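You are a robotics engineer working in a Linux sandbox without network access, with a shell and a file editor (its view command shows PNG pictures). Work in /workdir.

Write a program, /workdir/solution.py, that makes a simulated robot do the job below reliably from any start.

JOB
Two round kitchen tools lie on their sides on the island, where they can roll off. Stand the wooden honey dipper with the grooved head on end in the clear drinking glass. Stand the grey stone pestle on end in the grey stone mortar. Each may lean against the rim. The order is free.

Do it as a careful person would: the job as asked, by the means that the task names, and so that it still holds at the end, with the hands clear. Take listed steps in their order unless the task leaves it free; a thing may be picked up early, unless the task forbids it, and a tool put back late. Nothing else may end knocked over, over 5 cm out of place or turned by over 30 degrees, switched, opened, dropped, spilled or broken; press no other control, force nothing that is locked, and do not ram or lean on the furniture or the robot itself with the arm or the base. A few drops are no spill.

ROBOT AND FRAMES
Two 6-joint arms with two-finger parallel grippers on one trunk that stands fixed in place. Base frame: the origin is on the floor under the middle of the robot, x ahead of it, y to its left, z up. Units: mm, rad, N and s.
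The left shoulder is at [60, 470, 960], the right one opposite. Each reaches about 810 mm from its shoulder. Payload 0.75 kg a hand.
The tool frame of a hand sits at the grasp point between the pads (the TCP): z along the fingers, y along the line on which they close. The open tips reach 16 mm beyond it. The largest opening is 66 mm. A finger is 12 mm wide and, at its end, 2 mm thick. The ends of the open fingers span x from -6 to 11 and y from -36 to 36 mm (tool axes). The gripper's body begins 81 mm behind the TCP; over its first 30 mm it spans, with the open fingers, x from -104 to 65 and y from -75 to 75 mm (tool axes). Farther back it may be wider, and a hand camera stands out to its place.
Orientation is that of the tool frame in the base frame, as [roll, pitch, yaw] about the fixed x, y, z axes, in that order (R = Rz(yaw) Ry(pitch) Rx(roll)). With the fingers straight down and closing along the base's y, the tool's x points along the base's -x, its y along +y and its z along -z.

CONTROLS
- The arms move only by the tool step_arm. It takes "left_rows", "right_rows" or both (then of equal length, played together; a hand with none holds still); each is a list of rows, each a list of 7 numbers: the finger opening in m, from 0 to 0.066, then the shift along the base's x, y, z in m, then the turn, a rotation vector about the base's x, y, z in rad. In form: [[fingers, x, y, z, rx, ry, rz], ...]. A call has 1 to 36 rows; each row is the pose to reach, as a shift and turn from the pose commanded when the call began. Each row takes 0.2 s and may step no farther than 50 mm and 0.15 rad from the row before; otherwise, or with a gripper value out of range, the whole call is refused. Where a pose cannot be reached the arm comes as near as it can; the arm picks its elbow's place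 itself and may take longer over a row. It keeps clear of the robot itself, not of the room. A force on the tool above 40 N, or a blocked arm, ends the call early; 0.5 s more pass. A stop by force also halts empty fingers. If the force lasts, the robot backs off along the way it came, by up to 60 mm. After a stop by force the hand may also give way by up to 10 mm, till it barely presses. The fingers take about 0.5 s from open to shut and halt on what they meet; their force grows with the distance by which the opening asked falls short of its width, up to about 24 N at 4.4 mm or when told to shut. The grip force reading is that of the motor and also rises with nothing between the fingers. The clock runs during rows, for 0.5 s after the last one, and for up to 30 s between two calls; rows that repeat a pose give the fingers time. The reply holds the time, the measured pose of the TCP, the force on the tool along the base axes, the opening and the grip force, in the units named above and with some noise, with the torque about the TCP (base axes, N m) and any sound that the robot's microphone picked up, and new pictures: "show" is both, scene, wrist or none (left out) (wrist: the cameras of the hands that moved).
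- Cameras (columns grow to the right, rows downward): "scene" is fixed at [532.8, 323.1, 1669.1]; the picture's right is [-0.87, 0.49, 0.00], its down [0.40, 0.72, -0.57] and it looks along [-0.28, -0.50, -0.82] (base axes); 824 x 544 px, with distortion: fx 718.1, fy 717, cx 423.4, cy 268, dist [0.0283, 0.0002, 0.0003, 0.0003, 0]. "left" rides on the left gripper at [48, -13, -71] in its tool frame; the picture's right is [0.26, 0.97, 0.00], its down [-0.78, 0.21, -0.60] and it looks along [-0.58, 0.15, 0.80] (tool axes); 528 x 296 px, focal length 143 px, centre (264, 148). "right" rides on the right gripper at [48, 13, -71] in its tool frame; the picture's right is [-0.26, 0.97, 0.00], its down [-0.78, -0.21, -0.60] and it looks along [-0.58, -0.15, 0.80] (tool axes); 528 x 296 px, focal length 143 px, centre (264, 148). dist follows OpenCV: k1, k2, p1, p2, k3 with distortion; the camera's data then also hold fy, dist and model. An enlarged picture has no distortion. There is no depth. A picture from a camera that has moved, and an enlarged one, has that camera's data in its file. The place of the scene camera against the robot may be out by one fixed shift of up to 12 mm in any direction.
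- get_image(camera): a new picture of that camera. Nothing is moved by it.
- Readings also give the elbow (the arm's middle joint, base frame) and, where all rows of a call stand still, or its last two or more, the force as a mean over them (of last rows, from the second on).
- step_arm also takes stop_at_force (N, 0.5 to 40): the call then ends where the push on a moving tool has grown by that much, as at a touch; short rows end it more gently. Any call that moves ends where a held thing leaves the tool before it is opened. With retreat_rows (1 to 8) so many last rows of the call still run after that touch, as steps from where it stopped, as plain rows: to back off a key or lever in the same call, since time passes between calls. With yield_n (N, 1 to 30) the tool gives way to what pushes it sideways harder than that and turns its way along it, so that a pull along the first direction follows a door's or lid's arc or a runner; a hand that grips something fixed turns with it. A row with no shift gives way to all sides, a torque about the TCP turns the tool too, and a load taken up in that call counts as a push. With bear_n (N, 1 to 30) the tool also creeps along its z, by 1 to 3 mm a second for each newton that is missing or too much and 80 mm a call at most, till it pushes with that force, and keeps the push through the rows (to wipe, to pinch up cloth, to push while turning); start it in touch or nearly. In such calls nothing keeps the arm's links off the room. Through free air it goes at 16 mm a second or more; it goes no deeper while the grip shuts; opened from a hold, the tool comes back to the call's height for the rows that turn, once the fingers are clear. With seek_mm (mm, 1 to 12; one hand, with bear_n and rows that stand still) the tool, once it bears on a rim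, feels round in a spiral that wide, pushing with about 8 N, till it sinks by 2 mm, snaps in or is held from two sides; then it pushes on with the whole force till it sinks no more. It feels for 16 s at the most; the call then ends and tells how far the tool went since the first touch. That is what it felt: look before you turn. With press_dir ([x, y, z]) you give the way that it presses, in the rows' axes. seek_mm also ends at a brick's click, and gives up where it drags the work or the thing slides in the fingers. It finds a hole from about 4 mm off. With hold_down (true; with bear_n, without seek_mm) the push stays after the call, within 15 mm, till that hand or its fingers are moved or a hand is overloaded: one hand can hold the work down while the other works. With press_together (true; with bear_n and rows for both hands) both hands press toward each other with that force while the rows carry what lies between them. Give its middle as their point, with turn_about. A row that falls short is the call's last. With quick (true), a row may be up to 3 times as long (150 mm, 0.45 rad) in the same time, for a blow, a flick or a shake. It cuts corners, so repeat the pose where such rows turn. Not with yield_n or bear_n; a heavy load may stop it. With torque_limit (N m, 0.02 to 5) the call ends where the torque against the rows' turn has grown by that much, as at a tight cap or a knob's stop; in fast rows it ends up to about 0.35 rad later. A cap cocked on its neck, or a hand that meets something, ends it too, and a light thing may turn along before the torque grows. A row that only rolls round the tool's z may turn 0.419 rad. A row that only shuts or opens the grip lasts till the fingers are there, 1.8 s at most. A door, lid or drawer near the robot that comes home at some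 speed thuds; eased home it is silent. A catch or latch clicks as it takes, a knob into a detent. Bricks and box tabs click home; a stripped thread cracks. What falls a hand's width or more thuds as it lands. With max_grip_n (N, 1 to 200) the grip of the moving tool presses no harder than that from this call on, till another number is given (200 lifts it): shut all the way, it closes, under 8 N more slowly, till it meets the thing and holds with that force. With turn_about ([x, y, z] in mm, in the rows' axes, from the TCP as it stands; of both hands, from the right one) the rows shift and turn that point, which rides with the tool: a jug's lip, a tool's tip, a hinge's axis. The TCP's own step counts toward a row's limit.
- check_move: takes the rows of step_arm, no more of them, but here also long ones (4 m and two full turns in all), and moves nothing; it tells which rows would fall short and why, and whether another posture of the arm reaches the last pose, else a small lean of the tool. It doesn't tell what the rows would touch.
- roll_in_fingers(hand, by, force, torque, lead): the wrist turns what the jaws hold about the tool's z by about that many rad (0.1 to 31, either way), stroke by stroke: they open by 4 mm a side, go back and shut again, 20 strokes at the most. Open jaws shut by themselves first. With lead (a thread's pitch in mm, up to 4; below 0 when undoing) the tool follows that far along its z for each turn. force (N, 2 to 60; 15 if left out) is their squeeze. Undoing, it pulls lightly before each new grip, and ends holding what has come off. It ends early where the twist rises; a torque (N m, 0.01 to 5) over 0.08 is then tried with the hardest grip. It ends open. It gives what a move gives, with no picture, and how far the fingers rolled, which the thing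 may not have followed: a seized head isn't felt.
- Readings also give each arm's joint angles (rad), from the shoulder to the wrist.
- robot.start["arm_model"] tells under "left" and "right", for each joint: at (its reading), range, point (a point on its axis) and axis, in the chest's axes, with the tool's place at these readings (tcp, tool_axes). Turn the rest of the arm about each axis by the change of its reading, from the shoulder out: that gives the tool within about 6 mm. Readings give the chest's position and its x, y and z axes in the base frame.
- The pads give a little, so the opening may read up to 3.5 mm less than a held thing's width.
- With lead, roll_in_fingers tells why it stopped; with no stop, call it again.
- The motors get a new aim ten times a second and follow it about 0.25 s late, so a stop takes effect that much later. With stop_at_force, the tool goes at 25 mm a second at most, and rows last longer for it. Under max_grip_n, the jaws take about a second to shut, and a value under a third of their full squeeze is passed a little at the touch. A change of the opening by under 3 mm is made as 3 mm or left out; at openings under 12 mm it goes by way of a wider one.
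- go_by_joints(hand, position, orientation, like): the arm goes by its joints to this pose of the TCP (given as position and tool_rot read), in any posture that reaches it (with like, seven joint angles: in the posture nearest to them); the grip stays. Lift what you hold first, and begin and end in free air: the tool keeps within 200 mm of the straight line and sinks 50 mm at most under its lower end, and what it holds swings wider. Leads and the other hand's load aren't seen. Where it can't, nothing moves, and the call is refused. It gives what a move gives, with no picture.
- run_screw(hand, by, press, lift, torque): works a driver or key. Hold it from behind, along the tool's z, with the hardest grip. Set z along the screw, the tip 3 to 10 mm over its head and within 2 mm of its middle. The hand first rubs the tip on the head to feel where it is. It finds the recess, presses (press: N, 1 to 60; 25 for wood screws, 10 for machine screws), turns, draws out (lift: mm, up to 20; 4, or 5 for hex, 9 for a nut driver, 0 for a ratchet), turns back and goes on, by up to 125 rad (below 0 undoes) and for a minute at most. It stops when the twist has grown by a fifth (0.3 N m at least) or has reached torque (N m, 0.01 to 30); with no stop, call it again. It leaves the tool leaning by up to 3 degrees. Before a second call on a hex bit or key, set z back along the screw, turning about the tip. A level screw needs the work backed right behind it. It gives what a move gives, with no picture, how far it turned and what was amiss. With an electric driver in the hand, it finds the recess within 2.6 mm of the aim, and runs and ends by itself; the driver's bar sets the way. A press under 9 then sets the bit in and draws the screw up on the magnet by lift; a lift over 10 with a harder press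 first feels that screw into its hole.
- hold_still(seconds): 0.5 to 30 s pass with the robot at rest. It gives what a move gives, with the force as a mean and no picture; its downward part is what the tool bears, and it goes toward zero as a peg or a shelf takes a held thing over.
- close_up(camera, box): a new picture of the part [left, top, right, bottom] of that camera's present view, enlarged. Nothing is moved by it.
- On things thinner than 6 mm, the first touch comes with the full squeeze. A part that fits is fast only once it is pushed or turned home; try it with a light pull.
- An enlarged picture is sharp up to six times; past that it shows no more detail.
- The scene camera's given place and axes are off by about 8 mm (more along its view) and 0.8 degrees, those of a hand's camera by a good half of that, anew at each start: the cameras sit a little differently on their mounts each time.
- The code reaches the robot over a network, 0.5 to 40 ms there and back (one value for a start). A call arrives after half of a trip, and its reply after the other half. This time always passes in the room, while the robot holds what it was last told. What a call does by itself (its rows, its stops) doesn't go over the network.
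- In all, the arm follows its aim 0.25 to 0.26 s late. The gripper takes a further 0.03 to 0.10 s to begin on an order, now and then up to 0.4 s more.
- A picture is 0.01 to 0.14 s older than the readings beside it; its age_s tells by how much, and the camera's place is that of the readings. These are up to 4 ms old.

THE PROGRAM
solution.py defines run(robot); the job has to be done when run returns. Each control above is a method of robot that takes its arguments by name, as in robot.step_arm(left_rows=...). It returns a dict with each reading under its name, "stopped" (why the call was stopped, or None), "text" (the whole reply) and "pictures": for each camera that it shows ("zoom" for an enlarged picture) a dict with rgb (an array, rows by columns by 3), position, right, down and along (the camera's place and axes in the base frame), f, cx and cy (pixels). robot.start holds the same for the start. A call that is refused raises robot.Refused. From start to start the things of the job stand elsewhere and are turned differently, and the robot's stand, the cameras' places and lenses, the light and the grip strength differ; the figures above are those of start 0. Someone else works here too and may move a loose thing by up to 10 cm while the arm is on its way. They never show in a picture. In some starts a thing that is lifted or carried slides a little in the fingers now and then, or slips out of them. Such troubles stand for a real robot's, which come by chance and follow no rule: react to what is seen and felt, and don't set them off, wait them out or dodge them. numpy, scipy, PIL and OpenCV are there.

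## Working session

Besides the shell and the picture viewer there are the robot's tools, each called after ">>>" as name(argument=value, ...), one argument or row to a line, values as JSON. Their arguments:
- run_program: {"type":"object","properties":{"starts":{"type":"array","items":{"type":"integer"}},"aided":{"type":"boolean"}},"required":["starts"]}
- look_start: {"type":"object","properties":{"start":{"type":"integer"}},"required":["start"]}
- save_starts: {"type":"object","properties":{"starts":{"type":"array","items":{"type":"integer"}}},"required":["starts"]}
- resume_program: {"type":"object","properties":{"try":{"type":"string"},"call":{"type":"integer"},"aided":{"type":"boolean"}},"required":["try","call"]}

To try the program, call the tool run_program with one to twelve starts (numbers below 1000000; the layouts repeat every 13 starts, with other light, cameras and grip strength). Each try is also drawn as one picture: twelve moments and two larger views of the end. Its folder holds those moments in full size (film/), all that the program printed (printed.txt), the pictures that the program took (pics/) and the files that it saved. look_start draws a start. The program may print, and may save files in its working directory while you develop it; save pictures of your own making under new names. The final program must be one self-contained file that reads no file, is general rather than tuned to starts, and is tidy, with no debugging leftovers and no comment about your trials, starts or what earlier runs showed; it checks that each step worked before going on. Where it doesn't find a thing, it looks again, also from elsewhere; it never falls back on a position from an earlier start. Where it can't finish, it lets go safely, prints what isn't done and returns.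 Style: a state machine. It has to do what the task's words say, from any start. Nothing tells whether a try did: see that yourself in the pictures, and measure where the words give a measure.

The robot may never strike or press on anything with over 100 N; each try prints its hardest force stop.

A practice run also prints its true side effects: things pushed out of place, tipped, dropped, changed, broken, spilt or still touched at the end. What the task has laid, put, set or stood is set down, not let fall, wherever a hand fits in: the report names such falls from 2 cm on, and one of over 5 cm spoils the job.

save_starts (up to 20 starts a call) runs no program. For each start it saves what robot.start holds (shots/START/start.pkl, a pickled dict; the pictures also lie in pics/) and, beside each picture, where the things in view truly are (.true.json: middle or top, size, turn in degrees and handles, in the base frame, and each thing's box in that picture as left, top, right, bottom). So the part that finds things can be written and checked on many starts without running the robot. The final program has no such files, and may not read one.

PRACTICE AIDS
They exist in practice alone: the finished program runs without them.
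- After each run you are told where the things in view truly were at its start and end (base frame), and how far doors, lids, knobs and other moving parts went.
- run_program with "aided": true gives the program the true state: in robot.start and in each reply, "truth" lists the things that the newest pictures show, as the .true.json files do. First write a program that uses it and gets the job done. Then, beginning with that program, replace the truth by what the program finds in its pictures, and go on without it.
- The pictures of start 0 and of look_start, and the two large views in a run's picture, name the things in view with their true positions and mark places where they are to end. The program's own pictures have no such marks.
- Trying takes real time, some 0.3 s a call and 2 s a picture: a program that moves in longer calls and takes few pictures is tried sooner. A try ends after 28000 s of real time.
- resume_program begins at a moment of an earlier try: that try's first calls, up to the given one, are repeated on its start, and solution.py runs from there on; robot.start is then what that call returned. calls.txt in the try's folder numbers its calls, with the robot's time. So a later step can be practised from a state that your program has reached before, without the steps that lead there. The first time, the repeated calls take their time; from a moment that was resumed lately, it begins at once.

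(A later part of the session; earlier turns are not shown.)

```bash
cd /workdir; cat src/p1_vision.py
```

```text
# ---------------------------------------------------------------- vision

MAP_STEP = 2.0
MAP_X = np.arange(170.0, 800.0, MAP_STEP)
MAP_Y = np.arange(-640.0, 600.0, MAP_STEP)
ISLAND_FROM = 240.0
SEEN = 0.55


def blur(image, sigma):
    return cv2.GaussianBlur(image, (0, 0), max(sigma, 0.3))


def ramp(value, low, high):
    return np.clip((value - low) / (high - low), 0.0, 1.0)


def disc(diameter):
    return cv2.getStructuringElement(cv2.MORPH_ELLIPSE, (int(diameter) | 1,) * 2)


def lookup(image, pixels, outside=np.nan):
    pixels = np.clip(pixels, -9, 9999).astype(np.float32)
    return cv2.remap(image, pixels, None, cv2.INTER_LINEAR, borderValue=(outside,) * 4)


class View:
    """One picture with its camera, which truly sits `shift` away from its given place."""

    def __init__(self, picture, shift=0.0):
        self.rgb = np.asarray(picture["rgb"], np.float32)
        self.eye = np.asarray(picture["position"], float) + shift
        self.axes = np.array([picture[k] for k in ("right", "down", "along")], float)
        self.focal = np.array([picture["f"], picture.get("fy", picture["f"])], float)
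        self.centre = np.array([picture["cx"], picture["cy"]], float) - 0.5
        self.bulge = picture.get("dist", [0.0])[0]
        self.extent = np.array(self.rgb.shape[1::-1])

    def project(self, points):
        local = (points - self.eye) @ self.axes.T
        slopes = local[..., :2] / np.maximum(local[..., 2:], 1.0)
        if self.bulge:
            slopes = slopes * (1 + self.bulge * dot(slopes, slopes))
        return slopes * self.focal + self.centre

    def shows(self, points):
        pixels = self.project(points)
        return ((pixels > 1) & (pixels < self.extent - 2)).all(axis=-1)

    def scale(self, point):
        """Pixels per mm at a point."""
        return self.focal[0] / max((point - self.eye) @ self.axes[2], 40.0)

    def sample(self, image, points, outside=np.nan):
        return lookup(image, self.project(points), outside)

    def from_above(self, image, height):
        """The image laid on the map grid, at a height over the island."""
        return self.sample(image, vec(MAP_X[:, None], MAP_Y, TABLE + height), outside=0.0)

    @cached_property
    def balanced(self):
        """Colours relative to the white of the island's top."""
        pixels = self.rgb[::3, ::3].reshape(-1, 3)
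        pale = pixels.min(axis=1)
        return self.rgb / np.maximum(np.median(pixels[pale >= np.percentile(pale, 82)], axis=0), 1)

    @cached_property
    def light(self):
        return self.balanced.mean(axis=2)

    @cached_property
    def colourful(self):
        smooth = blur(self.balanced, 0.8)
        return np.ptp(smooth, axis=2) / (smooth.max(axis=2) + smooth.min(axis=2) + 0.25)

    @cached_property
    def wood(self):
        r, g, b = cv2.split(blur(self.balanced, 0.5))
        hue = (g - b) / np.maximum(r - b, 0.01)
        return (np.sqrt(ramp((r - b) / (r + b + 0.25), 0.02, 0.36))
                * ramp(hue, 0.15, 0.35) * ramp(hue, 1.3, 1.0))

    def speckle(self, scale):
        """Grey texture as fine as the pestle's, running in all directions."""
        fine = max(0.55, 0.25 * scale)
        image = blur(np.log(self.light + 0.12), fine)
        image = image - blur(image, 3 * fine)
        gx, gy = np.gradient(image)
        xx, xy, yy = (blur(m, max(1.2, 0.7 * scale)) for m in (gx * gx, gx * gy, gy * gy))
        least = (xx + yy) / 2 - np.sqrt(((xx - yy) / 2) ** 2 + xy ** 2)
        energy = np.sqrt(np.maximum(least, 0)) * fine
        grain = np.percentile(energy[self.light > 0.6], 25)
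        full = max(np.percentile(energy, 97), 6 * grain, 0.006)
        rough = cv2.erode(blur(ramp(energy, 1.5 * grain, 0.7 * full), fine), disc(max(3, 2.2 * scale)))
        return rough * ramp(self.colourful, 0.22, 0.12)

    def dark_lines(self, scale):
        """Lines as thin as the glass's rim, darker than both their sides."""
        around = cv2.morphologyEx(blur(self.light, 0.5), cv2.MORPH_CLOSE, disc(max(5, 6 * scale)))
        return np.sqrt(ramp((around - blur(self.light, 0.5)) / (around + 0.1), 0.03, 0.5))


def optimise(quality, spread, bands, pull=0.004, crowd=160, rounds=22):
    """Differential evolution around zero, from wide to narrow bands.

    quality(offsets, band) gives rows of outline contrasts (NaN where unseen). Returns the best
    offsets and the share of their outline that the picture bears out."""
    rng = np.random.default_rng(0)
    spread = np.asarray(spread, float)

    def merit(z, band):
        contrast = quality(z * spread, band)
        seen = np.isfinite(contrast).sum(axis=1) + 0.15 * contrast.shape[1]
        return np.nansum(np.tanh(2 * contrast), axis=1) / seen - pull * (z * z).sum(axis=1)

    z = rng.normal(size=(12 * crowd, len(spread)))
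    z[0] = 0.0
    z = z[np.argsort(-merit(z, bands[0]))[:crowd]]
    for band in bands:
        z[crowd // 2:] += rng.normal(size=z[crowd // 2:].shape) * 0.08
        merits = merit(z, band)
        for _ in range(rounds):
            leaders = z[np.argsort(-merits)[rng.integers(crowd // 6, size=crowd)]]
            trial = z + 0.5 * (leaders - z) + 0.7 * (rng.permutation(z) - rng.permutation(z))
            gained = merit(trial, band)
            better = gained > merits
            z[better], merits[better] = trial[better], gained[better]
        order = np.argsort(-merits)
        z = z[order]
    best = z[:1] * spread
    contrast = quality(best, bands[-2])[0]
    return best[0], np.mean(contrast > 0.15) / (max(np.isfinite(contrast).mean(), 0.3) + 0.05)


class Contrast:
    """Reads how much more of a feature lies just inside an outline than just outside."""

    def __init__(self, view, feature, near):
        self.view, self.feature, self.scale, self.blurred = view, feature, view.scale(near), {}

    def read(self, points, band):
        if band not in self.blurred:
            self.blurred[band] = blur(self.feature, 0.5 * band * self.scale)
        return self.view.sample(self.blurred[band], points)

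    def across(self, points, normals, band, room=np.inf):
        step = max(band, 0.8 / self.scale)
        return (self.read(points - normals * np.minimum(step, room), band)
                - self.read(points + normals * step, band))


def rod_outline(rod, line, eye):
    """Points of the rods' silhouettes, their outward normals, and the radius at each."""
    first, last = rod.profile[0][0], rod.profile[-1][0]
    along = np.concatenate([np.linspace(first, last, 22), np.linspace(first + 3, 40, 6)])
    cap = np.linspace(-1.25, 1.25, 10)
    s = np.concatenate([along, along, np.full(10, first), np.full(10, last)])
    angle = np.concatenate([np.full(28, np.pi / 2), np.full(28, -np.pi / 2), cap + np.pi, cap])
    centres = line.tip[:, None] + s[:, None] * line.axis[:, None]
    sight = unit(centres - eye)
    side = unit(np.cross(line.axis[:, None], sight))
    normals = np.cos(angle)[:, None] * np.cross(sight, side) + np.sin(angle)[:, None] * side
    radii = rod.radius(s)[:, None]
    return centres + radii * normals, normals, radii


def fit_rod(view, rod, place, spread, hidden=None, widest=6.0):
    """Fits place(*offsets), a Line, to the rod's outline; hidden(points) masks what is covered."""
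    near = place(*np.zeros(len(spread))).at(rod.length * 0.6)
    feature = view.wood if rod.wooden else view.speckle(view.scale(near))
    contrast = Contrast(view, feature, near)

    def quality(offsets, band):
        points, normals, radii = rod_outline(rod, place(*offsets.T), view.eye)
        values = contrast.across(points, normals, band, radii)
        return values if hidden is None else np.where(hidden(points), np.nan, values)

    bands = (widest, 2.0, 0.8) if rod.wooden else (widest, 3.0, 1.5)
    offsets, support = optimise(quality, spread, bands)
    return place(*offsets), support


def fit_lying(view, rod, line, spread, hidden=None):
    """Refines a lying rod; spread is for its place, yaw, height and pitch."""
    (x, y, _), yaw = rod.middle(line), bearing(-line.axis)
    fitted, support = fit_rod(view, rod, lambda dx, dy, dyaw, rise, pitch:
                              lying(rod, x + dx, y + dy, yaw + dyaw, rise, pitch),
                              (spread[0], *spread), hidden)
    return lying(rod, *rod.middle(fitted)[:2], bearing(-fitted.axis)), support


def fit_pot(view, pot, place, spread, hidden=None):
    """Refines the middle of a pot's rim: a dark line for the glass, a far edge for the mortar."""
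    middle = vec(place[0], place[1], TABLE + pot.height)
    arc = np.pi if pot.clear else 1.85
    normals = level(bearing(middle - view.eye) + np.linspace(-arc, arc, 72, endpoint=False))
    feature = view.dark_lines(view.scale(middle)) if pot.clear else ramp(view.light, 1.0, 0.3)
    contrast = Contrast(view, feature, middle)

    def quality(offsets, band):
        radius = pot.radius - (1.2 if pot.clear else 0.0) + offsets[:, 2, None, None]
        points = (middle + offsets * [1, 1, 0])[:, None] + radius * normals
        if pot.clear:
            sides = (contrast.read(points + normals * side * (2 * band + 3), band) for side in (-1, 1))
            values = (contrast.read(points, band) - sum(sides) / 2) * max(1.0, band / 1.5)
        else:
            values = contrast.across(points, normals, band)
        return values if hidden is None else np.where(hidden(points), np.nan, values)

    offsets, support = optimise(quality, (spread, spread, 1.0), (5.0, 2.0, 1.0), crowd=90)
    return middle + offsets * [1, 1, 0], support


def finger_outline(gap):
    """The corners of the finger on the tool's +y side, as a hand camera sees them."""
    return np.array([(27.4, 42.7, -78.3), (8.0, 3.2, 15.0), (8.0, 0.0, 15.0), (-0.9, 0.0, 15.0),
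                     (-24.6, 6.3, -51.0)]) + [0, gap / 2, 0]


def fit_mount(view, pose, gap):
    """How far a hand camera sits off its given place (tool axes), by its fingers' edges."""
    points, normals = [], []
    for side in (-1, 1):
        corners = finger_outline(gap) * [1, side, 1]
        for i, steps in ((0, np.linspace(0.45, 0.98, 12)), (2, np.linspace(0.1, 0.9, 4)),
                         (3, np.linspace(0.02, 0.8, 14))):
            edge = corners[i] + steps[:, None] * (corners[i + 1] - corners[i])
            du, dv = unit(np.diff(view.project(pose.to_base(edge[[0, -1]])), axis=0)[0])
            points += list(edge)
            normals += [(-side * dv, side * du)] * len(steps)
    points, normals, images = np.array(points), np.array(normals), {}

    def quality(offsets, band):
        if band not in images:
            images[band] = blur(np.log(view.light + 0.1), 0.5 + 0.4 * band)
        pixels = view.project(pose.to_base(points - offsets[:, None]))
        outer, inner = (lookup(images[band], pixels + normals * band * way) for way in (1, -1))
        return 0.7 * np.maximum(outer - inner, 0.3 * (inner - outer))

    shift, support = optimise(quality, (4.0, 4.0, 4.0), (5.0, 2.5, 1.2), crowd=60, rounds=14)
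    return shift if support > SEEN else np.zeros(3)


def behind_fingers(view, pose, gap, sides=(-1, 1)):
    """A test for the points that these fingers cover in their own camera's picture."""
    mask = np.zeros(view.rgb.shape[:2], np.float32)
    for side in sides:
        rest = [(-50, gap / 2 + 10, -100), (-50, 200, -100), (15, 200, -60), (27, gap / 2 + 25, -38)]
        corners = np.vstack([finger_outline(gap)[1:], rest]) * [1, side, 1]
        cv2.fillPoly(mask, [view.project(pose.to_base(corners)).round().astype(np.int32)], 1.0)
    return lambda points: view.sample(blur(mask, 1.0), points) > 0.2


def behind_wall(eye, rim, pot):
    """A test for the points that a stone pot's wall covers."""
    def hidden(points):
        share = (rim[2] - points[..., 2:]) / (eye[2] - points[..., 2:])
        radii = [size(flat(points + (eye - points) * share * k - rim)) for k in (0.0, 0.5, 1.0)]
        return (share[..., 0] > 0) & (np.min(radii, 0) < pot.radius + 3) & (np.max(radii, 0) > pot.bore)
    return hidden


def fit_held(view, rod, pose, gap, held):
    """Refines a gripped rod, in tool axes, from the hand's own picture."""
    s = (PAD - held.tip) @ held.axis

    def place(slide, sink, pivot, aside, twist):
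        axis = apply(about(2, twist) @ about(1, pivot), held.axis)
        return Line(held.at(s) + vec(0, aside, sink) - axis * np.asarray(s + slide)[..., None], axis)

    covered = behind_fingers(view, pose, gap, [np.sign((view.eye - pose.at) @ pose.rot[:, 1])])
    line, support = fit_rod(view, rod, lambda *offsets: pose.carrying(place(*offsets)),
                            (6.0, 2.0, 0.02, 1.0, 0.02) if rod.wooden else (7.0, 3.0, 0.3, 1.0, 0.02),
                            lambda points: covered(points) & ((points - pose.at) @ pose.rot[:, 0] < 12), 3.0)
    return pose.own(line), support


def fit_hanging(view, rod, pose, held, hidden):
    """Refines a gripped rod, in tool axes, from afar; it may have swung between the pads."""
    line, s = pose.carrying(held), (PAD - held.tip) @ held.axis
    swung = np.cross(pose.rot[:, 1], line.axis)

    def place(dx, dy, dz, pivot, sway):
        axis = unit(line.axis + np.multiply.outer(pivot, swung) + np.multiply.outer(sway, pose.rot[:, 1]))
        return Line(line.at(s) + vec(dx, dy, dz) - axis * s, axis)

    line, support = fit_rod(view, rod, place, (9.0, 9.0, 1.0, 0.12, 0.04), hidden)
    return pose.own(line), support


def fit_standing(view, rod, rim):
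    """Fits a rod that stands head down in its pot."""
    pot, (s, radius) = rod.pot, rod.head
    head = rim + UP * (pot.floor - pot.height + s)

    def place(dx, dy, dz, lean_x, lean_y):
        offset = vec(dx, dy, 0)
        offset = offset * np.minimum(1, (pot.bore - radius) / (size(offset)[..., None] + 0.1))
        axis = unit(vec(np.clip(lean_x, -1.3, 1.3), np.clip(lean_y, -1.3, 1.3), 1))
        return Line(head + offset + vec(0, 0, dz) - axis * s, axis)

    return fit_rod(view, rod, place, (12.0, 12.0, 1.5, 0.4, 0.4),
                   None if pot.clear else behind_wall(view.eye, rim, pot))


def island_edge(view):
    """The x at which the island's white top begins."""
    light = view.sample(view.light, vec(MAP_X[:120, None], MAP_Y, TABLE))
    steps = np.nan_to_num(light[4:] - light[:-4]).sum(axis=1)
    return MAP_X[steps.argmax() + 2]


def clutter_gaps(view, known):
    """A map of distances to tall things, apart from the known ones (rows of x, y, top, radius)."""
    odd = np.maximum(ramp(view.colourful, 0.07, 0.12), ramp(view.light, 0.3, 0.2))
    odd = cv2.morphologyEx(odd, cv2.MORPH_CLOSE, disc(17))
    tall = np.min([view.sample(odd, vec(MAP_X[:, None], MAP_Y, TABLE + height), outside=2.0)
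                   for height in (25.0, 50.0, 75.0)], axis=0)
    tall = (tall > 0.5) & (MAP_X[:, None] > np.where(tall > 1.5, 660, 480))
    for x, y, _, radius in known:
        tall &= np.hypot(MAP_X[:, None] - x, MAP_Y - y) > radius + 35
    tall = cv2.morphologyEx(tall.astype(np.uint8), cv2.MORPH_OPEN, disc(7))
    return cv2.distanceTransform(1 - tall, cv2.DIST_L2, 5).clip(0, 500) * MAP_STEP - 28


def peaks(score, count):
    """The map places of the highest separate peaks, with their cells."""
    score = np.where(MAP_X[:, None] > ISLAND_FROM, score, -1.0).astype(np.float32)
    found = []
    for _ in range(count):
        i, j = np.unravel_index(score.argmax(), score.shape)
        found.append((MAP_X[i], MAP_Y[j], (i, j)))
        cv2.circle(score, (int(j), int(i)), int(60 / MAP_STEP), -1.0, -1)
    return found


def match(image, mask):
    return cv2.filter2D(image, -1, (mask / mask.sum()).astype(np.float32))


def template_grid():
    steps = np.arange(-100, 101, MAP_STEP)
    return np.meshgrid(steps, steps, indexing="ij")


def stone_map(view, height):
    light = view.from_above(view.light, height)
    white = blur(cv2.dilate(blur(light, 2.0), np.ones((61, 61))), 15.0)
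    shade = light / (white + 0.05)
    return (ramp(shade, 0.9, 0.55) * ramp(view.from_above(view.colourful, height), 0.2, 0.1),
            ramp(shade, 0.55, 0.8) * ramp(light, 0.4, 0.6))


def guess_rods(view, rod, count=3):
    """Likely places of a lying rod anywhere in the picture, best first."""
    height = rod.head[1] * 0.8
    stone, marble = stone_map(view, height)
    feature = view.from_above(view.wood, height) if rod.wooden else stone
    gx, gy = template_grid()
    yaws = np.linspace(-np.pi, np.pi, 48, endpoint=False)
    scores = []
    for yaw in yaws:
        s = rod.length / 2 - gx * np.cos(yaw) - gy * np.sin(yaw)
        core = np.clip(s, rod.profile[0][0], rod.profile[-1][0])
        side = gy * np.cos(yaw) - gx * np.sin(yaw)
        gap = np.hypot(s - core, side) - rod.radius(core)
        border = (gap > 4) & (gap < 16)
        halves = np.minimum(match(feature, (gap < 0) & (s < 50)), match(feature, (gap < 0) & (s > 50)))
        flanks = np.maximum(match(feature, border & (side > 0)), match(feature, border & (side < 0)))
        scores.append(halves - 0.35 * flanks - 0.5 * match(feature, border) + 0.3 * match(marble, border))
    best = np.argmax(scores, axis=0)
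    return [lying(rod, x, y, yaws[best[cell]]) for x, y, cell in peaks(np.max(scores, axis=0), count)]


def guess_pots(view, pot, count=3):
    """Likely places of a pot anywhere in the picture, best first."""
    stone, marble = stone_map(view, pot.height)
    gap = np.hypot(*template_grid()) - pot.radius
    if pot.clear:
        lines = view.from_above(view.dark_lines(view.scale(vec(450, 0, TABLE))), pot.height)
        score = (match(lines, abs(gap + 1) < 1.6) - 0.7 * match(lines, abs(abs(gap) - 9) < 4)
                 + 0.3 * match(marble, gap < -5))
    else:
        light = view.from_above(view.light, pot.height)
        rough = ramp(blur(abs(light - blur(light, 2.0)), 2.0) / (blur(light, 2.0) + 0.1), 0.01, 0.06)
        score = match(stone * rough, gap < 0) - 0.6 * match(stone * rough, abs(gap - 12) < 8)
    return [vec(x, y, TABLE + pot.height) for x, y, _ in peaks(score, count)]
```

```bash
cd /workdir; cat src/p2_plan.py
```

```text
# ---------------------------------------------------------------- reach and room

SHOULDER = {"left": vec(60, 470, 960), "right": vec(60, -470, 960)}
UPPER_ARM, FOREARM, HAND, ELBOW_OFFSET = 305.9, 300.0, 199.7, 0.1974
JOINT_LOW = np.array([-3.054, -1.815, 0.035, -3.054, 0.1, -3.054])
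JOINT_HIGH = np.array([3.054, 1.221, 3.106, 3.054, 2.199, 3.054])
FLANGE = about(1, np.pi / 2)
FINGERS_DOWN = about(0, np.pi)
HOVER, LOW, OVER_RIM = 105.0, 35.0, 42.0
CLUTTER_TOP = TABLE + 105.0


def forward(hand, q):
    """The tool's pose and the elbow's place at joint angles q."""
    swivel = about(2, q[..., 0])
    elbow = SHOULDER[hand] + (swivel @ about(1, q[..., 1] + ELBOW_OFFSET))[..., 2] * UPPER_ARM
    forearm = swivel @ about(1, q[..., 1] + q[..., 2] - np.pi / 2)
    rot = forearm @ about(0, q[..., 3]) @ about(1, q[..., 4]) @ about(0, q[..., 5]) @ FLANGE
    return Pose(elbow + forearm[..., 0] * FOREARM + rot[..., 2] * HAND, rot), elbow


def inverse(hand, pose):
    """The joint angles for a pose, and its slack to the arm's limits (below 0: out of reach)."""
    wrist = pose.at - pose.rot[..., 2] * HAND - SHOULDER[hand]
    span, rise = size(wrist), np.arctan2(wrist[..., 2], size(flat(wrist)))
    upper, lower = (np.arccos(np.clip((a * a + span * span - b * b) / (2 * a * span), -1, 1))
                    for a, b in ((UPPER_ARM, FOREARM), (FOREARM, UPPER_ARM)))
    forearm = about(2, bearing(wrist)) @ about(1, lower - rise)
    m = np.swapaxes(forearm, -1, -2) @ pose.rot @ FLANGE.T
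    q = vec(bearing(wrist), np.pi / 2 - rise - upper - ELBOW_OFFSET, upper + lower + ELBOW_OFFSET,
            np.arctan2(m[..., 1, 0], -m[..., 2, 0]), np.arccos(np.clip(m[..., 0, 0], -1, 1)),
            np.arctan2(m[..., 0, 1], m[..., 0, 2]))
    to_limits = np.minimum(q - JOINT_LOW, JOINT_HIGH - q).min(axis=-1)
    return q, np.minimum(to_limits, (UPPER_ARM + FOREARM - span) / 100)


def slack(hand, *poses):
    return np.min([inverse(hand, pose)[1] for pose in poses], axis=0)


def hand_balls(gap):
    """Rows of x, y, z, radius that fill the hand, in tool axes."""
    finger = [(-1, 1, 14, 2), (8, 1, 14, 2), (-3, 4, 0, 5), (9, 4, 0, 5), (-8, 7, -18, 7),
              (13, 7, -18, 7), (-12, 12, -38, 11), (16, 12, -38, 11), (-16, 15, -58, 14), (16, 15, -58, 14)]
    fingers = [(x, side * (gap / 2 + y), z, r) for side in (-1, 1) for x, y, z, r in finger]
    rail = [(x, y, -96, 15) for x in (-16, 16) for y in np.linspace(-62, 62, 7)]
    cameras = [(57, -15, -81, 14), (57, 15, -81, 14), (38, 0, -88, 15)]
    cameras += [(x, y, z, 18) for x, z in ((-72, -122), (-101, -120), (-100, -137)) for y in (-8, 8)]
    return np.array(fingers + rail + cameras + [(0, 0, z, 38) for z in (-135, -170, -200)], float)


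def screened(points, eye, hand, pose, gap):
    """Which points the hand at this pose, or its forearm, hides from the eye."""
    balls = hand_balls(gap)
    elbow = forward(hand, inverse(hand, pose)[0])[1][..., None, :]
    centres = pose.to_base(balls[:, :3])
    forearm = elbow + np.linspace(0, 0.85, 6)[:, None] * (centres[..., -1:, :] - elbow)
    centres = np.concatenate([centres, forearm], axis=-2) - eye
    radii = np.concatenate([balls[:, 3] + 3, np.full(6, 42.0)])
    along = unit(points - eye) @ np.swapaxes(centres, -1, -2)
    aside = (centres ** 2).sum(axis=-1)[..., None, :] - along ** 2
    return ((aside < radii ** 2) & (along < size(points - eye)[..., None] + 5)).any(axis=-1)


@dataclass
class Room:
    """The island: upright posts (x, y, top, radius), a map of gaps to clutter, its near edge's x."""
    posts: np.ndarray
    clutter: np.ndarray
    edge: float

    def clearance(self, poses, balls, table_above=0.0):
        """The least gap of the balls to anything; those up to table_above in size may touch the top."""
        points, radii = poses.to_base(balls[:, :3]), balls[:, 3]
        x, y, z = np.moveaxis(points, -1, 0)
        i, j = (np.clip((v - grid[0]) / MAP_STEP, 0, len(grid) - 1).astype(int)
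                for v, grid in ((x, MAP_X), (y, MAP_Y)))
        sides = [(self.clutter[i, j], CLUTTER_TOP)]
        sides += [(np.hypot(x - px, y - py) - radius, top) for px, py, top, radius in self.posts]
        gaps = np.where(radii > table_above, z - TABLE, np.inf)
        for aside, top in sides:
            gaps = np.minimum(gaps, np.where((aside > 0) & (z > top), np.hypot(aside, z - top),
                                             np.maximum(aside, z - top)))
        return (gaps - radii).min(axis=-1)


# ---------------------------------------------------------------- planning

@dataclass
class Stand:
    """How a held rod is stood up: the hand's pose while the rod hangs over the pot."""
    merit: float
    over: Pose


@dataclass(frozen=True)
class Grip:
    """How a hand takes a lying rod.

    side: +1 with the head toward the tool's x, else -1. s: the distance from the head's tip.
    tilt: of the fingers toward the head; roll: about the rod; skew: about the vertical.
    draw: how far the hovering hand stays back toward its shoulder."""
    hand: str
    side: int
    s: float
    tilt: float
    gap: float = WIDEST
    roll: float = 0.0
    skew: float = 0.0
    draw: float = 0.0

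    def pose(self, rod, line):
        """The hand's pose round the rod, with the fingertips on the island."""
        yaw = bearing(-line.axis) + self.skew + (0.0 if self.side > 0 else np.pi)
        rot = about(2, yaw) @ FINGERS_DOWN @ about(0, self.roll) @ about(1, self.side * self.tilt)
        tips = vec(np.array([-5, 5])[:, None], np.array([-1, 1]) * (rod.radius(self.s) + 1), 16)
        lowest = (rot[..., 2, :] @ tips.reshape(4, 3).T).min(axis=-1)
        depth = (line.at(self.s)[2] + lowest - TABLE) / rot[..., 2, 2]
        return Pose(line.at(self.s) - apply(rot, PAD + vec(0, 0, depth)), rot)

    def hover(self, pose):
        return pose.shifted(UP * HOVER + unit(flat(SHOULDER[self.hand] - pose.at))
                            * np.asarray(self.draw)[..., None])

    def rate(self, rod, line, room):
        """The merit of this grip, or minus infinity where it can't be made."""
        pose = self.pose(rod, line)
        low, hover = pose.shifted(UP * LOW), self.hover(pose)
        way = [pose, low, Pose((low.at + hover.at) / 2, pose.rot)]
        free = np.min([room.clearance(p, hand_balls(self.gap), 8.0) for p in way], axis=0)
        spare = slack(self.hand, pose, hover)
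        merit = (np.minimum(free, 24) + 50 * np.minimum(spare, 0.25) - 0.03 * self.draw
                 - (25 if rod.wooden else 15) * np.abs(self.roll) - 30 * np.abs(self.skew)
                 - 0.15 * (WIDEST - self.gap))
        return np.where((free > 1) & (spare > 0.04), merit, -np.inf)


def held_line(pose, line):
    """A rod in tool axes, once the fingers have shut on it and squared it."""
    own = pose.own(line)
    return Line(own.tip * [1, 0, 1], unit(own.axis * [1, 0, 1]))


def seat(rod, axis, rim):
    """The middle of a rod's head when it stands along axis in its pot, with its handle on the rim."""
    pot, upright = rod.pot, axis[..., 2:]
    depth = pot.height - pot.floor - rod.head[0] * upright
    handle = (depth * np.sqrt(1 - upright ** 2) + rod.radius(85)) / upright
    play = 0.7 * (pot.bore - rod.head[1])
    return rim - UP * depth + unit(flat(axis) + [1e-6, 0, 0]) * np.clip(pot.bore - handle, -play, play)


def plan_stand(hand, rod, held, rim, room, eye, near=None):
    """The best way to stand the held rod in the pot with that rim, or None.

    Where the hand is over the pot already, near is its pose."""
    turn, veer = np.array(list(product(np.radians(np.arange(-75, 76, 15)),
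                                       np.radians([0, -45, 45, -90, 90, 180])))).T
    heading = bearing(rim - SHOULDER[hand]) + turn
    axis = np.cos(rod.lean) * UP + np.sin(rod.lean) * level(heading + veer)
    rot = frame(axis, level(heading)) @ frame(held.axis, UP).T
    head = seat(rod, axis, rim)
    leant = Pose(head - apply(rot, held.at(rod.head[0])), rot)
    down = leant.shifted(flat(rim - head))
    over = down.shifted(UP * (rod.pot.height - rod.pot.floor + OVER_RIM))
    balls = hand_balls(2 * rod.radius(110) + 16)
    free = np.min([room.clearance(pose, balls) for pose in (down, leant)], axis=0)
    spare = slack(hand, over, leant, leant.shifted(withdrawal(leant)))
    shown = 1 - screened(over.to_base(held.at(np.linspace(5, 85, 6))), eye, hand, over, 20).mean(axis=-1)
    merit = (np.minimum(free, 24) + 30 * np.minimum(spare, 0.5) + 14 * shown - 2 * np.abs(turn)
             - 5 * np.abs(np.sin(veer)) - 1.5 * np.abs(veer))
    if near is not None:
        merit -= 25 * size(turn_between(near.rot, rot))
    merit = np.where((free > 1) & (spare > 0.06), merit, -np.inf)
    k = merit.argmax()
    return Stand(merit[k], over[k]) if np.isfinite(merit[k]) else None


def withdrawal(pose):
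    """The shift that takes the open fingers off a standing rod."""
    return UP * 15 - pose.rot[..., 2] * 65


def plan_grip(rod, line, rim, room, eye):
    """The best grip on the lying rod from which it can be stood in its pot, or None."""
    roll, skew, draw = np.array(list(product((0, -0.15, 0.15, -0.3, 0.3, -0.45, 0.45),
                                             (0, -0.12, 0.12), (0, 35, 70)))).T
    best, best_merit = None, -np.inf
    for hand, side, s, tilt in product(SHOULDER, (1, -1), rod.grips, (-0.15, 0.0, 0.17, 0.34, 0.5)):
        plain = Grip(hand, side, s, tilt)
        choices = [replace(plain, gap=gap, roll=roll, skew=skew, draw=draw) for gap in rod.gaps]
        merits = np.array([choice.rate(rod, line, room) for choice in choices])
        if not np.isfinite(merits.max()):
            continue
        stand = plan_stand(hand, rod, held_line(plain.pose(rod, line), line), rim, room, eye)
        if stand is None:
            continue
        overhang = (s - rod.grips[0]) * (0.25 if rod.wooden else 0.6)
        merit = merits.max() + stand.merit + 6 * side - overhang - 4 * abs(tilt - 0.25)
        if merit > best_merit:
            g, k = np.unravel_index(merits.argmax(), merits.shape)
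            best_merit, best = merit, replace(choices[g], roll=roll[k], skew=skew[k], draw=draw[k])
    return best


def plan_lift(hand, rod, pose, held, room):
    """Where to lift a rod to: up, and away from the island's edge as far as the room allows."""
    inward, draw = np.array(list(product((0, 20, 40, 60), (0, 35, 70)))).T
    aside = vec(inward, 0, 0) + unit(flat(SHOULDER[hand] - pose.at)) * draw[:, None]
    rots = np.broadcast_to(pose.rot, (len(aside), 3, 3))
    middle, top = (Pose(pose.at + (aside + UP * HOVER) * share, rots) for share in (0.5, 1.0))
    free = np.minimum(room.clearance(middle, hand_balls(30)),
                      room.clearance(Pose(pose.at + aside, rots), rod.balls(held), np.inf))
    inside = rod.middle(top.carrying(held))[:, 0] - room.edge
    return top[np.argmax(np.minimum(free, 35) + 200 * np.minimum(slack(hand, top), 0.15)
                         + 0.3 * np.minimum(inside, 120) - 0.05 * size(aside))]


def plan_swing(hand, start, end, room, load=None):
    """A long way between two poses, arched over what stands about; a load stays over the island."""
    t = np.linspace(0, 1, 401)[:, None]
    arch = np.sqrt(np.sin(np.pi * t).clip(0))
    q = (1 - t) * inverse(hand, start)[0] + t * inverse(hand, end)[0]
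    ways = [(900 * lift, forward(hand, q - arch * [0, lift, 0, 0, 0, 0])[0])
            for lift in (0.0, 0.06, 0.12, 0.2, 0.3, 0.45)]
    balls, rots = hand_balls(WIDEST), ways[0][1].rot
    if load is not None:
        balls, centre = np.vstack([hand_balls(30), load]), load[:, :3].mean(axis=0)
        straight = (1 - t) * start.to_base(centre) + t * end.to_base(centre) - apply(rots, centre)
        ways += [(2 * lift + inward, Pose(straight + arch * [inward, 0, lift], rots))
                 for lift, inward in product((0, 30, 60, 100), (0, 30))]

    def cost(way):
        effort, poses = way[0], way[1][::10]
        joints, spare = inverse(hand, poses)
        effort += np.sum((40 - room.clearance(poses, balls)).clip(0) ** 2)
        if load is not None:
            effort += 0.05 * np.sum((room.edge + 110 - poses.carrying(Line(centre, UP)).tip[:, 0]).clip(0) ** 2)
        awkward = spare.min() < min(spare[0], spare[-1], 0.05) - 0.01 or abs(np.diff(joints, axis=0)).max() > 0.5
        return effort + 1e6 * awkward

    return min(ways, key=cost)[1]
```

```bash
cd /workdir; cat src/p3_robot.py
```

```text
# ---------------------------------------------------------------- the robot

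DEAD_BAND = np.array([0.005, 0.034, 0.008, 0.0, 0.0, 0.0])


class Setback(Exception):
    """A step did not work; the message says how."""


class Arm:
    """One arm with its fingers and its camera."""

    def __init__(self, robot, hand):
        self.robot, self.hand, self.readings = robot, hand, robot.start
        self.gap, self.sides = self.opening, np.zeros(6)
        self.mount = fit_mount(View(robot.start["pictures"][hand]), self.pose, self.gap)
        self.parked = Pose(vec(280, 450 * np.sign(SHOULDER[hand][1]), 1170), about(2, np.pi) @ FINGERS_DOWN)

    @property
    def pose(self):
        return Pose(np.array(self.readings[self.hand + "_position"], float),
                    Rotation.from_euler("xyz", self.readings[self.hand + "_tool_rot"]).as_matrix())

    @property
    def opening(self):
        return float(self.readings[self.hand + "_opening"])

    def look(self):
        picture = self.robot.get_image(camera=self.hand)["pictures"][self.hand]
        return View(picture, self.pose.rot @ self.mount)

    def past_friction(self, poses):
        """The poses to ask for: a joint that turns back has to be taken across its dead band."""
        last = inverse(self.hand, self.pose)[0]
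        begun, extra, asked = self.sides.copy(), np.zeros(6), []
        for pose in poses:
            q = inverse(self.hand, pose)[0]
            moved = abs(q - last) > 0.003
            self.sides, last = np.where(moved, np.sign(q - last), self.sides), np.where(moved, q, last)
            extra += np.clip((self.sides - begun) * DEAD_BAND / 2 - extra, -0.02, 0.02)
            plain, past = forward(self.hand, q)[0], forward(self.hand, q + extra)[0]
            asked.append(Pose(pose.at + past.at - plain.at, past.rot @ plain.rot.T @ pose.rot))
        return asked

    def follow(self, poses):
        """Plays the poses, a row each."""
        origin, rows = self.pose, []
        poses = self.past_friction(poses + poses[-1:])
        for k, pose in enumerate(poses):
            turn = turn_between(origin.rot, pose.rot)
            rows.append([float(v) for v in (self.gap / 1000, *(pose.at - origin.at) / 1000, *turn)])
            if len(rows) == 36 or size(turn) > 2.8 or k == len(poses) - 1:
                self.readings = self.robot.step_arm(**{self.hand + "_rows": rows})
                if self.readings["stopped"]:
                    self.sides = np.zeros(6)
                    raise Setback(self.readings["stopped"])
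                origin, rows = pose, []

    def move(self, goal, step=15.0):
        """Goes along a straight line."""
        start = self.pose
        shift, turn = goal.at - start.at, turn_between(start.rot, goal.rot)
        count = int(max(size(shift) / step, size(turn) / 0.08)) + 1
        self.follow([Pose(start.at + shift * t, turned(turn * t) @ start.rot)
                     for t in np.arange(1, count + 1) / count])

    def bring(self, point, target, step=15.0):
        """Shifts a point (tool axes) to a target, and makes up for what the soft joints leave short."""
        for _ in range(3):
            short = target - self.pose.to_base(point)
            if size(short) < 3:
                break
            self.move(self.pose.shifted(short), step)

    def swing(self, goal, room, load=None):
        """Goes a longer way; load is the balls of what it carries, in tool axes."""
        way = plan_swing(self.hand, self.pose, goal, room, load)
        turns = size(turn_between(way.rot[:-1], way.rot[1:]))
        progress = np.cumsum(np.maximum(size(np.diff(way.at, axis=0)) / 32, turns / 0.115))
        count = int(progress[-1] * (1.55 if load is None else 1.9)) + 3
        t = np.arange(1, count + 1) / count
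        eased = (t - np.sin(2 * np.pi * t) / (4 * np.pi)) * progress[-1]
        self.follow([way[k + 1] for k in np.searchsorted(progress, eased - 1e-9)])

    def fingers(self, gap, rows=1):
        self.gap = float(np.clip(gap, 0, WIDEST))
        self.follow([self.pose] * rows)

    def touch_down(self, deepest):
        """Sinks in short steps till the hand stays behind them. Returns how far it has sunk."""
        start, behind = self.pose.at[2], 0.0
        while behind < 4.5 and start - self.pose.at[2] < deepest - 1.5:
            before = self.pose
            step = min(5.0, deepest - (start - before.at[2]))
            self.move(before.shifted(-UP * step), step=3.0)
            sunk = before.at[2] - self.pose.at[2]
            behind = 0.0 if sunk > 0.75 * step else behind + step - sunk
        return start - self.pose.at[2]

    def rise(self, height):
        """Goes up to a height, drawing back toward the shoulder as far as the reach needs."""
        pose = self.pose
        if pose.at[2] < height - 10:
            goals = [pose.shifted(UP * (height - pose.at[2]) + unit(flat(SHOULDER[self.hand] - pose.at)) * draw)
                     for draw in (0, 30, 60, 90)]
            self.move(max(goals, key=lambda goal: min(slack(self.hand, goal), 0.05)))

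    def park(self, room):
        if size(self.parked.at - self.pose.at) > 40:
            self.rise(TABLE + 125)
            self.gap = WIDEST
            self.swing(self.parked, room)


class Scene:
    """The fixed camera; bias is how far it has been found to sit off its given place."""

    def __init__(self, robot):
        self.robot, self.bias = robot, np.zeros(3)

    @property
    def fixed(self):
        return View(self.robot.start["pictures"]["scene"], self.bias)

    def look(self):
        return View(self.robot.get_image(camera="scene")["pictures"]["scene"], self.bias)

    def zoom(self, point, radius=110.0):
        view = self.fixed
        half = radius * view.scale(point)
        middle = np.clip(view.project(point), half, view.extent - half)
        box = [int(v) for v in (*(middle - half), *(middle + half))]
        return View(self.robot.close_up(camera="scene", box=box)["pictures"]["zoom"], self.bias)
```

```bash
cd /workdir; cat src/p4_job.py; cat dev/trace.py; cat dev/tr.sh
```

```text
# ---------------------------------------------------------------- the job

TRIES = 12
SURE = 0.8
LOOKOUTS = ((350, 230), (350, -230), (480, -260), (480, 260), (400, -60), (400, 470), (400, -470))


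def first_sure(fits):
    """The first of the (thing, support) pairs that is sure, else the best that is seen, else None."""
    best, best_support = None, SEEN
    for thing, support in fits:
        if support > SURE:
            return thing
        if support > best_support:
            best, best_support = thing, support
    return best


class Job:
    """The state machine: each state is a method that returns the next one."""

    def __init__(self, robot):
        self.robot, self.scene = robot, Scene(robot)
        self.arms = {hand: Arm(robot, hand) for hand in SHOULDER}
        self.clutter, self.edge = np.full((len(MAP_X), len(MAP_Y)), 500.0), 0.0
        self.rims, self.lying, self.standing = {}, {}, {}
        self.searched, self.released, self.tries, self.trouble = set(), set(), Counter(), {}
        self.rod = self.grip = self.arm = self.held = self.hanging = self.mismatch = None
        self.fumbles = 0

    def run(self):
        state = self.survey
        for _ in range(400):
            try:
                state = state()
            except (Setback, self.robot.Refused) as setback:
                print(f"{state.__name__}: {setback}")
                self.trouble[self.rod] = str(setback)
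                state = self.recover
            if state is None:
                break
        for rod in RODS:
            if rod in self.standing:
                print(f"The {rod.name} stands in the {rod.pot.name}.")
            else:
                print(f"NOT DONE: the {rod.name} is not seen standing in the {rod.pot.name}"
                      f" ({self.trouble.get(rod, 'not reached')}).")

    def room(self, without=None):
        posts = [(*rim, pot.radius) for pot, rim in self.rims.items()]
        for rod, line in {**self.lying, **self.standing}.items():
            if rod is not without:
                posts += [(x, y, z + r, r) for x, y, z, r in rod.balls(line)]
        return Room(np.array(posts), self.clutter, self.edge)

    def holding(self):
        return self.held is not None and self.arm.opening > self.rod.radius(120) * 0.8

    def correct_bias(self, by):
        """Shifts the scene camera, and with it all that was found in its pictures."""
        self.scene.bias, self.edge = self.scene.bias + by, self.edge + by[0]
        self.rims = {pot: rim + by for pot, rim in self.rims.items()}
        for lines in (self.lying, self.standing):
            lines.update({rod: line.shifted(by) for rod, line in lines.items()})

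    # ------------------------------------------------------------ finding things

    def find_pot(self, pot, view, closer):
        def guesses():
            if pot in self.rims:
                yield self.rims[pot]
            yield from guess_pots(view, pot)

        fits = (fit_pot(closer(guess), pot, guess, 7.0) for guess in guesses() if view.shows(guess))
        return next((rim for rim, support in fits if support > SEEN), None)

    def find_lying(self, rod, view, closer, hidden):
        def fits():
            for guess in guess_rods(view, rod):
                near = closer(rod.middle(guess))
                turned_round = lying(rod, *rod.middle(guess)[:2], bearing(guess.axis))
                line, support = max((fit_lying(near, rod, line, (10.0, 0.12, 1.0, 0.01), hidden)
                                     for line in (guess, turned_round)), key=lambda fit: fit[1])
                if all(size(flat(rod.middle(line) - rim)) > pot.bore for pot, rim in self.rims.items()):
                    yield line, support

        return first_sure(fits())

    def find_rod(self, rod, view):
        """Notes where the scene camera shows the rod: standing in its pot, or lying."""
        self.standing.pop(rod, None)
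        self.lying.pop(rod, None)
        rim = self.rims.get(rod.pot)
        upright, support = None, 0.0
        if rod in self.released and rim is not None:
            upright, support = fit_standing(self.scene.zoom(rim), rod, rim)
        line = None
        if support < SURE:
            mortar = self.rims.get(MORTAR)
            line = self.find_lying(rod, view, self.scene.zoom,
                                   None if mortar is None else behind_wall(view.eye, mortar, MORTAR))
        if line is not None:
            self.lying[rod] = line
        elif support > SEEN:
            self.standing[rod] = upright

    def missing(self):
        return ([pot for pot in (MORTAR, GLASS) if pot not in self.rims]
                + [rod for rod in RODS if rod not in self.lying and rod not in self.standing])

    def sight(self, spread, allowed):
        """Looks at the lying rod from the hand. Returns whether it lies where it was thought to."""
        rod, arm, view = self.rod, self.arm, self.arm.look()
        thought = self.lying[rod]
        line, support = fit_lying(view, rod, thought, (spread, 0.12, 4.0, 0.04),
                                  behind_fingers(view, arm.pose, arm.opening))
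        if support < SEEN:
            raise Setback(f"the {rod.name} is not under the hand")
        shift = flat(line.at(self.grip.s) - thought.at(self.grip.s))
        if size(shift) > allowed or line.axis @ thought.axis < np.cos(0.25):
            if rod not in self.searched:
                self.mismatch = rod, thought, shift
                return False
        elif rod not in self.searched:
            self.correct_bias(shift)
        self.lying[rod] = line
        return True

    def look_at_hold(self):
        """Measures, with the hand's own camera, how the rod sits in the fingers."""
        rod, arm = self.rod, self.arm
        if not self.holding():
            raise Setback(f"the {rod.name} has left the fingers")
        held, support = fit_held(arm.look(), rod, arm.pose, arm.opening + 2, self.held)
        if support > SEEN:
            self.held = held

    def look_at_hanging(self):
        """Measures the held rod and the rim under it in one scene picture. Returns the rod's place."""
        rod, arm, pot = self.rod, self.arm, self.rod.pot
        view, pose = self.scene.zoom(self.rims[pot] + UP * 40, 135.0), arm.pose
        walled = behind_wall(view.eye, self.rims[pot], pot)

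        def covered(points):
            return screened(points, view.eye, arm.hand, pose, arm.opening)

        rim, support = fit_pot(view, pot, self.rims[pot], 5.0, covered)
        if support > SEEN:
            self.rims[pot] = rim
        hanging, support = fit_hanging(view, rod, pose, self.held,
                                       covered if pot.clear else lambda points: covered(points) | walled(points))
        self.hanging = hanging if support > SEEN else self.held
        return pose.carrying(self.hanging)

    def bring_over(self, held, near=None):
        rod, room = self.rod, self.room(self.rod)
        stand = plan_stand(self.arm.hand, rod, held, self.rims[rod.pot], room, self.scene.fixed.eye, near)
        if stand is None:
            raise Setback(f"no room or reach at the {rod.pot.name}")
        self.arm.swing(stand.over, room, rod.balls(held))

    # ------------------------------------------------------------ states

    def survey(self):
        """With both arms aside, finds the pots and the rods in the scene picture."""
        for arm in self.arms.values():
            arm.park(self.room())
        view = self.scene.look()
        for pot in (MORTAR, GLASS):
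            rim = self.find_pot(pot, view, self.scene.zoom)
            self.rims.pop(pot, None)
            if rim is not None:
                self.rims[pot] = rim
        for rod in RODS:
            self.find_rod(rod, view)
        self.searched.clear()
        self.clutter, self.edge = clutter_gaps(view, self.room().posts), island_edge(view)
        if self.mismatch is not None:
            (rod, thought, shift), self.mismatch = self.mismatch, None
            if rod in self.lying and size(self.lying[rod].tip - thought.tip) < 6 and size(shift) < 70:
                self.correct_bias(shift)
        return self.search if self.missing() else self.choose

    def search(self):
        """Looks from the hands for what the scene camera doesn't show."""
        for x, y in LOOKOUTS:
            wanted = [thing for thing in self.missing() if self.tries[thing] < TRIES]
            if not wanted:
                break
            arm = self.arms["left" if y > 0 else "right"]
            arm.swing(Pose(vec(x, y, TABLE + 215), arm.parked.rot), self.room())
            view = arm.look()
            covered = behind_fingers(view, arm.pose, arm.opening)
            for thing in wanted:
                if isinstance(thing, Pot):
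                    found, places = self.find_pot(thing, view, lambda _: view), self.rims
                else:
                    found, places = self.find_lying(thing, view, lambda _: view, covered), self.lying
                if found is not None:
                    places[thing] = found
                    self.searched.add(thing)
            arm.park(self.room())
        for thing in self.missing():
            self.tries[thing] += TRIES // 2
            self.trouble[thing] = "not found"
        return self.choose

    def choose(self):
        """Picks a rod that still lies, and a grip for it."""
        for rod in RODS:
            if rod in self.lying and rod.pot in self.rims and self.tries[rod] < TRIES:
                grip = plan_grip(rod, self.lying[rod], self.rims[rod.pot], self.room(rod), self.scene.fixed.eye)
                if grip is not None:
                    self.rod, self.grip, self.arm = rod, grip, self.arms[grip.hand]
                    self.tries[rod] += 1
                    return self.approach
                self.trouble[rod] = "no room or reach to take it"
        if any(self.tries[thing] < TRIES for thing in self.missing()):
            return self.survey
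        return None

    def approach(self):
        """Hovers over the rod and makes sure that it is still there."""
        rod, arm, grip = self.rod, self.arm, self.grip
        arm.gap = grip.gap
        arm.swing(grip.hover(grip.pose(rod, self.lying[rod])), self.room())
        return self.aim if self.sight(18.0, 20.0) else self.survey

    def aim(self):
        """Comes down close over the rod and looks once more."""
        self.arm.move(self.grip.pose(self.rod, self.lying[self.rod]).shifted(UP * LOW))
        return self.grasp if self.sight(8.0, 22.0) else self.survey

    def grasp(self):
        """Feels for the island's top with the fingertips and shuts them on the handle."""
        rod, arm, line = self.rod, self.arm, self.lying[self.rod]
        pose, width = self.grip.pose(rod, line), 2 * rod.radius(self.grip.s)
        early = abs(self.grip.roll) * (arm.gap - width) / 2
        arm.move(pose.shifted(UP * (early + 22)))
        arm.bring(PAD, pose.to_base(PAD) + UP * (early + 10))
        arm.touch_down(early + 24)
        if arm.pose.at[2] > pose.at[2] + early + 12:
            raise Setback("the fingers don't get down to the island")
        arm.fingers(width + 8)
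        if early > 2:
            arm.touch_down(early + 2)
        arm.fingers(0, rows=3)
        if not 0.5 * width < arm.opening < width + 7:
            raise Setback(f"the fingers missed the handle of the {rod.name}")
        self.held, self.fumbles = held_line(Pose(vec(*arm.pose.at[:2], pose.at[2]), arm.pose.rot), line), 0
        return self.lift

    def lift(self):
        """Lifts the rod off the island and looks how it sits in the fingers."""
        arm = self.arm
        goal = plan_lift(arm.hand, self.rod, arm.pose, self.held, self.room(self.rod))
        arm.move(arm.pose.shifted(UP * 15), step=8.0)
        arm.move(goal, step=12.0)
        self.look_at_hold()
        return self.carry

    def carry(self):
        """Turns the rod head down over its pot."""
        self.bring_over(self.held)
        return self.line_up

    def line_up(self):
        """Brings the head over the pot's middle, at the lean with which the rod is to stand."""
        rod, arm = self.rod, self.arm
        for _ in range(4):
            self.look_at_hold()
            line = self.look_at_hanging()
            aside = size(flat(line.at(rod.head[0]) - self.rims[rod.pot]))
            if aside < 20 and abs(np.arccos(line.axis[2]) - rod.lean) < 0.1:
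                return self.lower
            self.bring_over(self.hanging, near=arm.pose)
        raise Setback(f"the {rod.name} doesn't come to hang over the {rod.pot.name}")

    def lower(self):
        """Lowers the head through the rim and makes sure that it is inside."""
        rod, arm, pot = self.rod, self.arm, self.rod.pot
        head, above = self.hanging.at(rod.head[0]), self.rims[pot] + UP * rod.head[0]
        arm.bring(head, above + UP * 22)
        for depth in (12.0, pot.height - pot.floor - 24):
            arm.move(arm.pose.shifted(above - UP * depth - arm.pose.to_base(head)), step=8.0)
        self.look_at_hold()
        line, rim = self.look_at_hanging(), self.rims[pot]
        if line.tip[2] > rim[2] - 25 or size(flat(line.at(rod.head[0]) - rim)) > pot.bore - 5 or line.axis[2] < 0.8:
            raise Setback(f"the {rod.name} didn't go into the {pot.name}")
        return self.set_down

    def set_down(self):
        """Moves the handle up to the rim and sets the head on the bottom."""
        rod, arm = self.rod, self.arm
        target = seat(rod, arm.pose.carrying(self.hanging).axis, self.rims[rod.pot])
        arm.bring(self.hanging.at(rod.head[0]), target + UP * 14, step=5.0)
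        arm.touch_down(arm.pose.carrying(self.hanging).at(rod.head[0])[2] - target[2] + 5)
        return self.release

    def release(self):
        """Eases the fingers open and draws them off the rod."""
        arm, width = self.arm, self.arm.opening
        self.standing[self.rod] = arm.pose.carrying(self.hanging)
        self.lying.pop(self.rod)
        self.released.add(self.rod)
        self.held = None
        arm.fingers(width + 5, rows=2)
        arm.fingers(width + 18)
        arm.move(arm.pose.shifted(withdrawal(arm.pose)), step=10.0)
        arm.rise(TABLE + 200)
        return self.survey

    def recover(self):
        """After a setback: a rod that is still held is tried again or laid back; empty fingers open."""
        self.fumbles += 1
        if self.holding() and self.fumbles < 6:
            return self.back_off
        if self.held is not None:
            self.released.add(self.rod)
            self.held = None
        if self.arm is not None and self.arm.gap < self.grip.gap:
            self.arm.fingers(self.grip.gap)
        return self.survey

    def back_off(self):
        """Takes the held rod up, clear of the rims."""
        lowest = self.arm.pose.carrying(self.held).tip[2]
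        self.arm.rise(self.arm.pose.at[2] + TABLE + self.rod.pot.height + 30 - lowest)
        return self.carry if self.fumbles < 3 else self.lay_down

    def lay_down(self):
        """Lays the rod back where it was taken."""
        rod, arm = self.rod, self.arm
        pose = self.grip.pose(rod, self.lying[rod])
        arm.swing(self.grip.hover(pose), self.room(rod), rod.balls(self.held))
        arm.move(pose.shifted(UP * 15), step=8.0)
        arm.touch_down(18.0)
        self.held = None
        arm.fingers(self.grip.gap)
        return self.survey


def run(robot):
    Job(robot).run()


# ======== dev tracing (not part of the final program)
import pickle as _pk, time as _tm, traceback as _tb
_LOG=[]; _TR={}; _J=[None]; _N=[0]
def _say(*a):
    t=' '.join(str(np.round(x,2).tolist()) if isinstance(x,(np.ndarray,np.floating,float)) else str(x) for x in a)
    open('trace.txt','a').write(t+'\n')
class _Spy:
    def __init__(s,r): s._r=r; s.start=r.start; s.Refused=r.Refused
    def __getattr__(s,n):
        def f(**kw):
            r=getattr(s._r,n)(**kw); _N[0]+=1
            for t in r.get('truth') or []:
                if 'centre' in t: _TR[t['name']]=t
            _LOG.append((n,kw,{k:v for k,v in r.items() if k not in('pictures','text')}))
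            if n=='step_arm':
                h='left' if 'left_rows' in kw else 'right'; rows=kw[h+'_rows']
                _say('   ',_N[0],'t',r['time_s'],h[0],len(rows),'rows',np.round(np.array(rows[-1][:4])*1000,0),'->',r[h+'_position'],'F',r[h+'_force'],'op',r[h+'_opening'],(r['stopped'] or '')[-45:],*[k for k in kw if 'rows' not in k])
            elif r.get('pictures'): _say('   ',_N[0],n,kw)
            return r
        return f
_K=[0]
def _draw(view,pts,name,sup):
    im=np.ascontiguousarray(view.rgb.astype(np.uint8)[:,:,::-1])
    for u in view.project(pts).reshape(-1,2):
        if np.abs(u).max()<5000: cv2.circle(im,tuple(u.round().astype(int).tolist()),1 if im.shape[1]<600 else 2,(0,0,255),-1)
    t=f'{_K[0]} c{_N[0]} {name} {sup:.2f}'; k=im.shape[1]/700; cv2.putText(im,t,(4,int(26*k)),0,k,(0,0,0),5); cv2.putText(im,t,(4,int(26*k)),0,k,(0,255,255),2)
    cv2.imwrite(f'fit{_K[0]:03d}_{name}.jpg',im); _K[0]+=1
def _wrapfit(name):
    f=globals()[name]
    def g(view,thing,*a,**k):
        r,sup=f(view,thing,*a,**k)
        if isinstance(thing,Pot):
            _draw(view,r+thing.radius*level(np.arange(0,6.3,.12)),name[4:],sup); t=_TR.get('tumbler' if thing.clear else 'mortar')
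            _say('  fit',_K[0]-1,name,thing.name,r.round(),'sup',sup,'err',(r-t['centre'])[:2].round() if t else '')
        else:
            line=a[0].carrying(r) if name in('fit_held','fit_hanging') else r; t=_TR.get(thing.name)
            _draw(view,rod_outline(thing,Line(line.tip[None],line.axis[None]),view.eye)[0],name[4:],sup)
            x=('s %.0f z0 %.0f tilt %.0f'%((PAD-r.tip)@r.axis,r.at((PAD-r.tip)@r.axis)[2],np.degrees(np.arcsin(-r.axis[2])))) if name in('fit_held','fit_hanging') else ''
            _say('  fit',_K[0]-1,name,thing.name,thing.middle(line).round(),'yaw %.0f lean %.0f'%(np.degrees(bearing(-line.axis)),np.degrees(np.arccos(line.axis[2]))),x,'sup',sup,'err',(thing.middle(line)-t['centre']).round() if t else '')
        return r,sup
    globals()[name]=g
for _n in('fit_pot','fit_lying','fit_held','fit_hanging','fit_standing'): _wrapfit(_n)
def _wrapstate(name):
    f=getattr(Job,name)
    def g(self):
        _say('STATE',name,self.rod and self.rod.name,self.grip if name=='approach' else '','bias',self.scene.bias.round())
        try: return f(self)
        except Exception as e: _say('  !!',repr(e)); raise
    g.__name__=name; setattr(Job,name,g)
for _n in[n for n in 'survey search choose approach aim grasp lift set_down carry line_up lower release recover lay_down back_off'.split() if hasattr(Job,n)]: _wrapstate(_n)
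def run(robot):
    try:
        j=Job(_Spy(robot)); j.run()
        print({r.name[:3]:int(np.degrees(np.arccos(l.axis[2]))) for r,l in j.standing.items()},'cpu %.0f'%_tm.process_time())
    except Exception: _say(_tb.format_exc()); print(_tb.format_exc()[-500:])
    finally: _pk.dump(_LOG,open('log.pkl','wb'))
#!/bin/bash
# condensed trace
sed -e '/get_image/d;/close_up/d' -e 's/np.float64//g;s/\.0\([],]\)/\1/g;s/ rows / /;s/honey dipper/dip/;s/  */ /g;s/, /,/g' /workdir/runs/$1/trace.txt | awk '/STATE survey/{sv=1} /STATE choose/{sv=0} !(sv && /fit_(pot|lying)/ && (/sup 0\.[0-6]/ || /fit_pot/))' | cut -c1-${2:-140}
```

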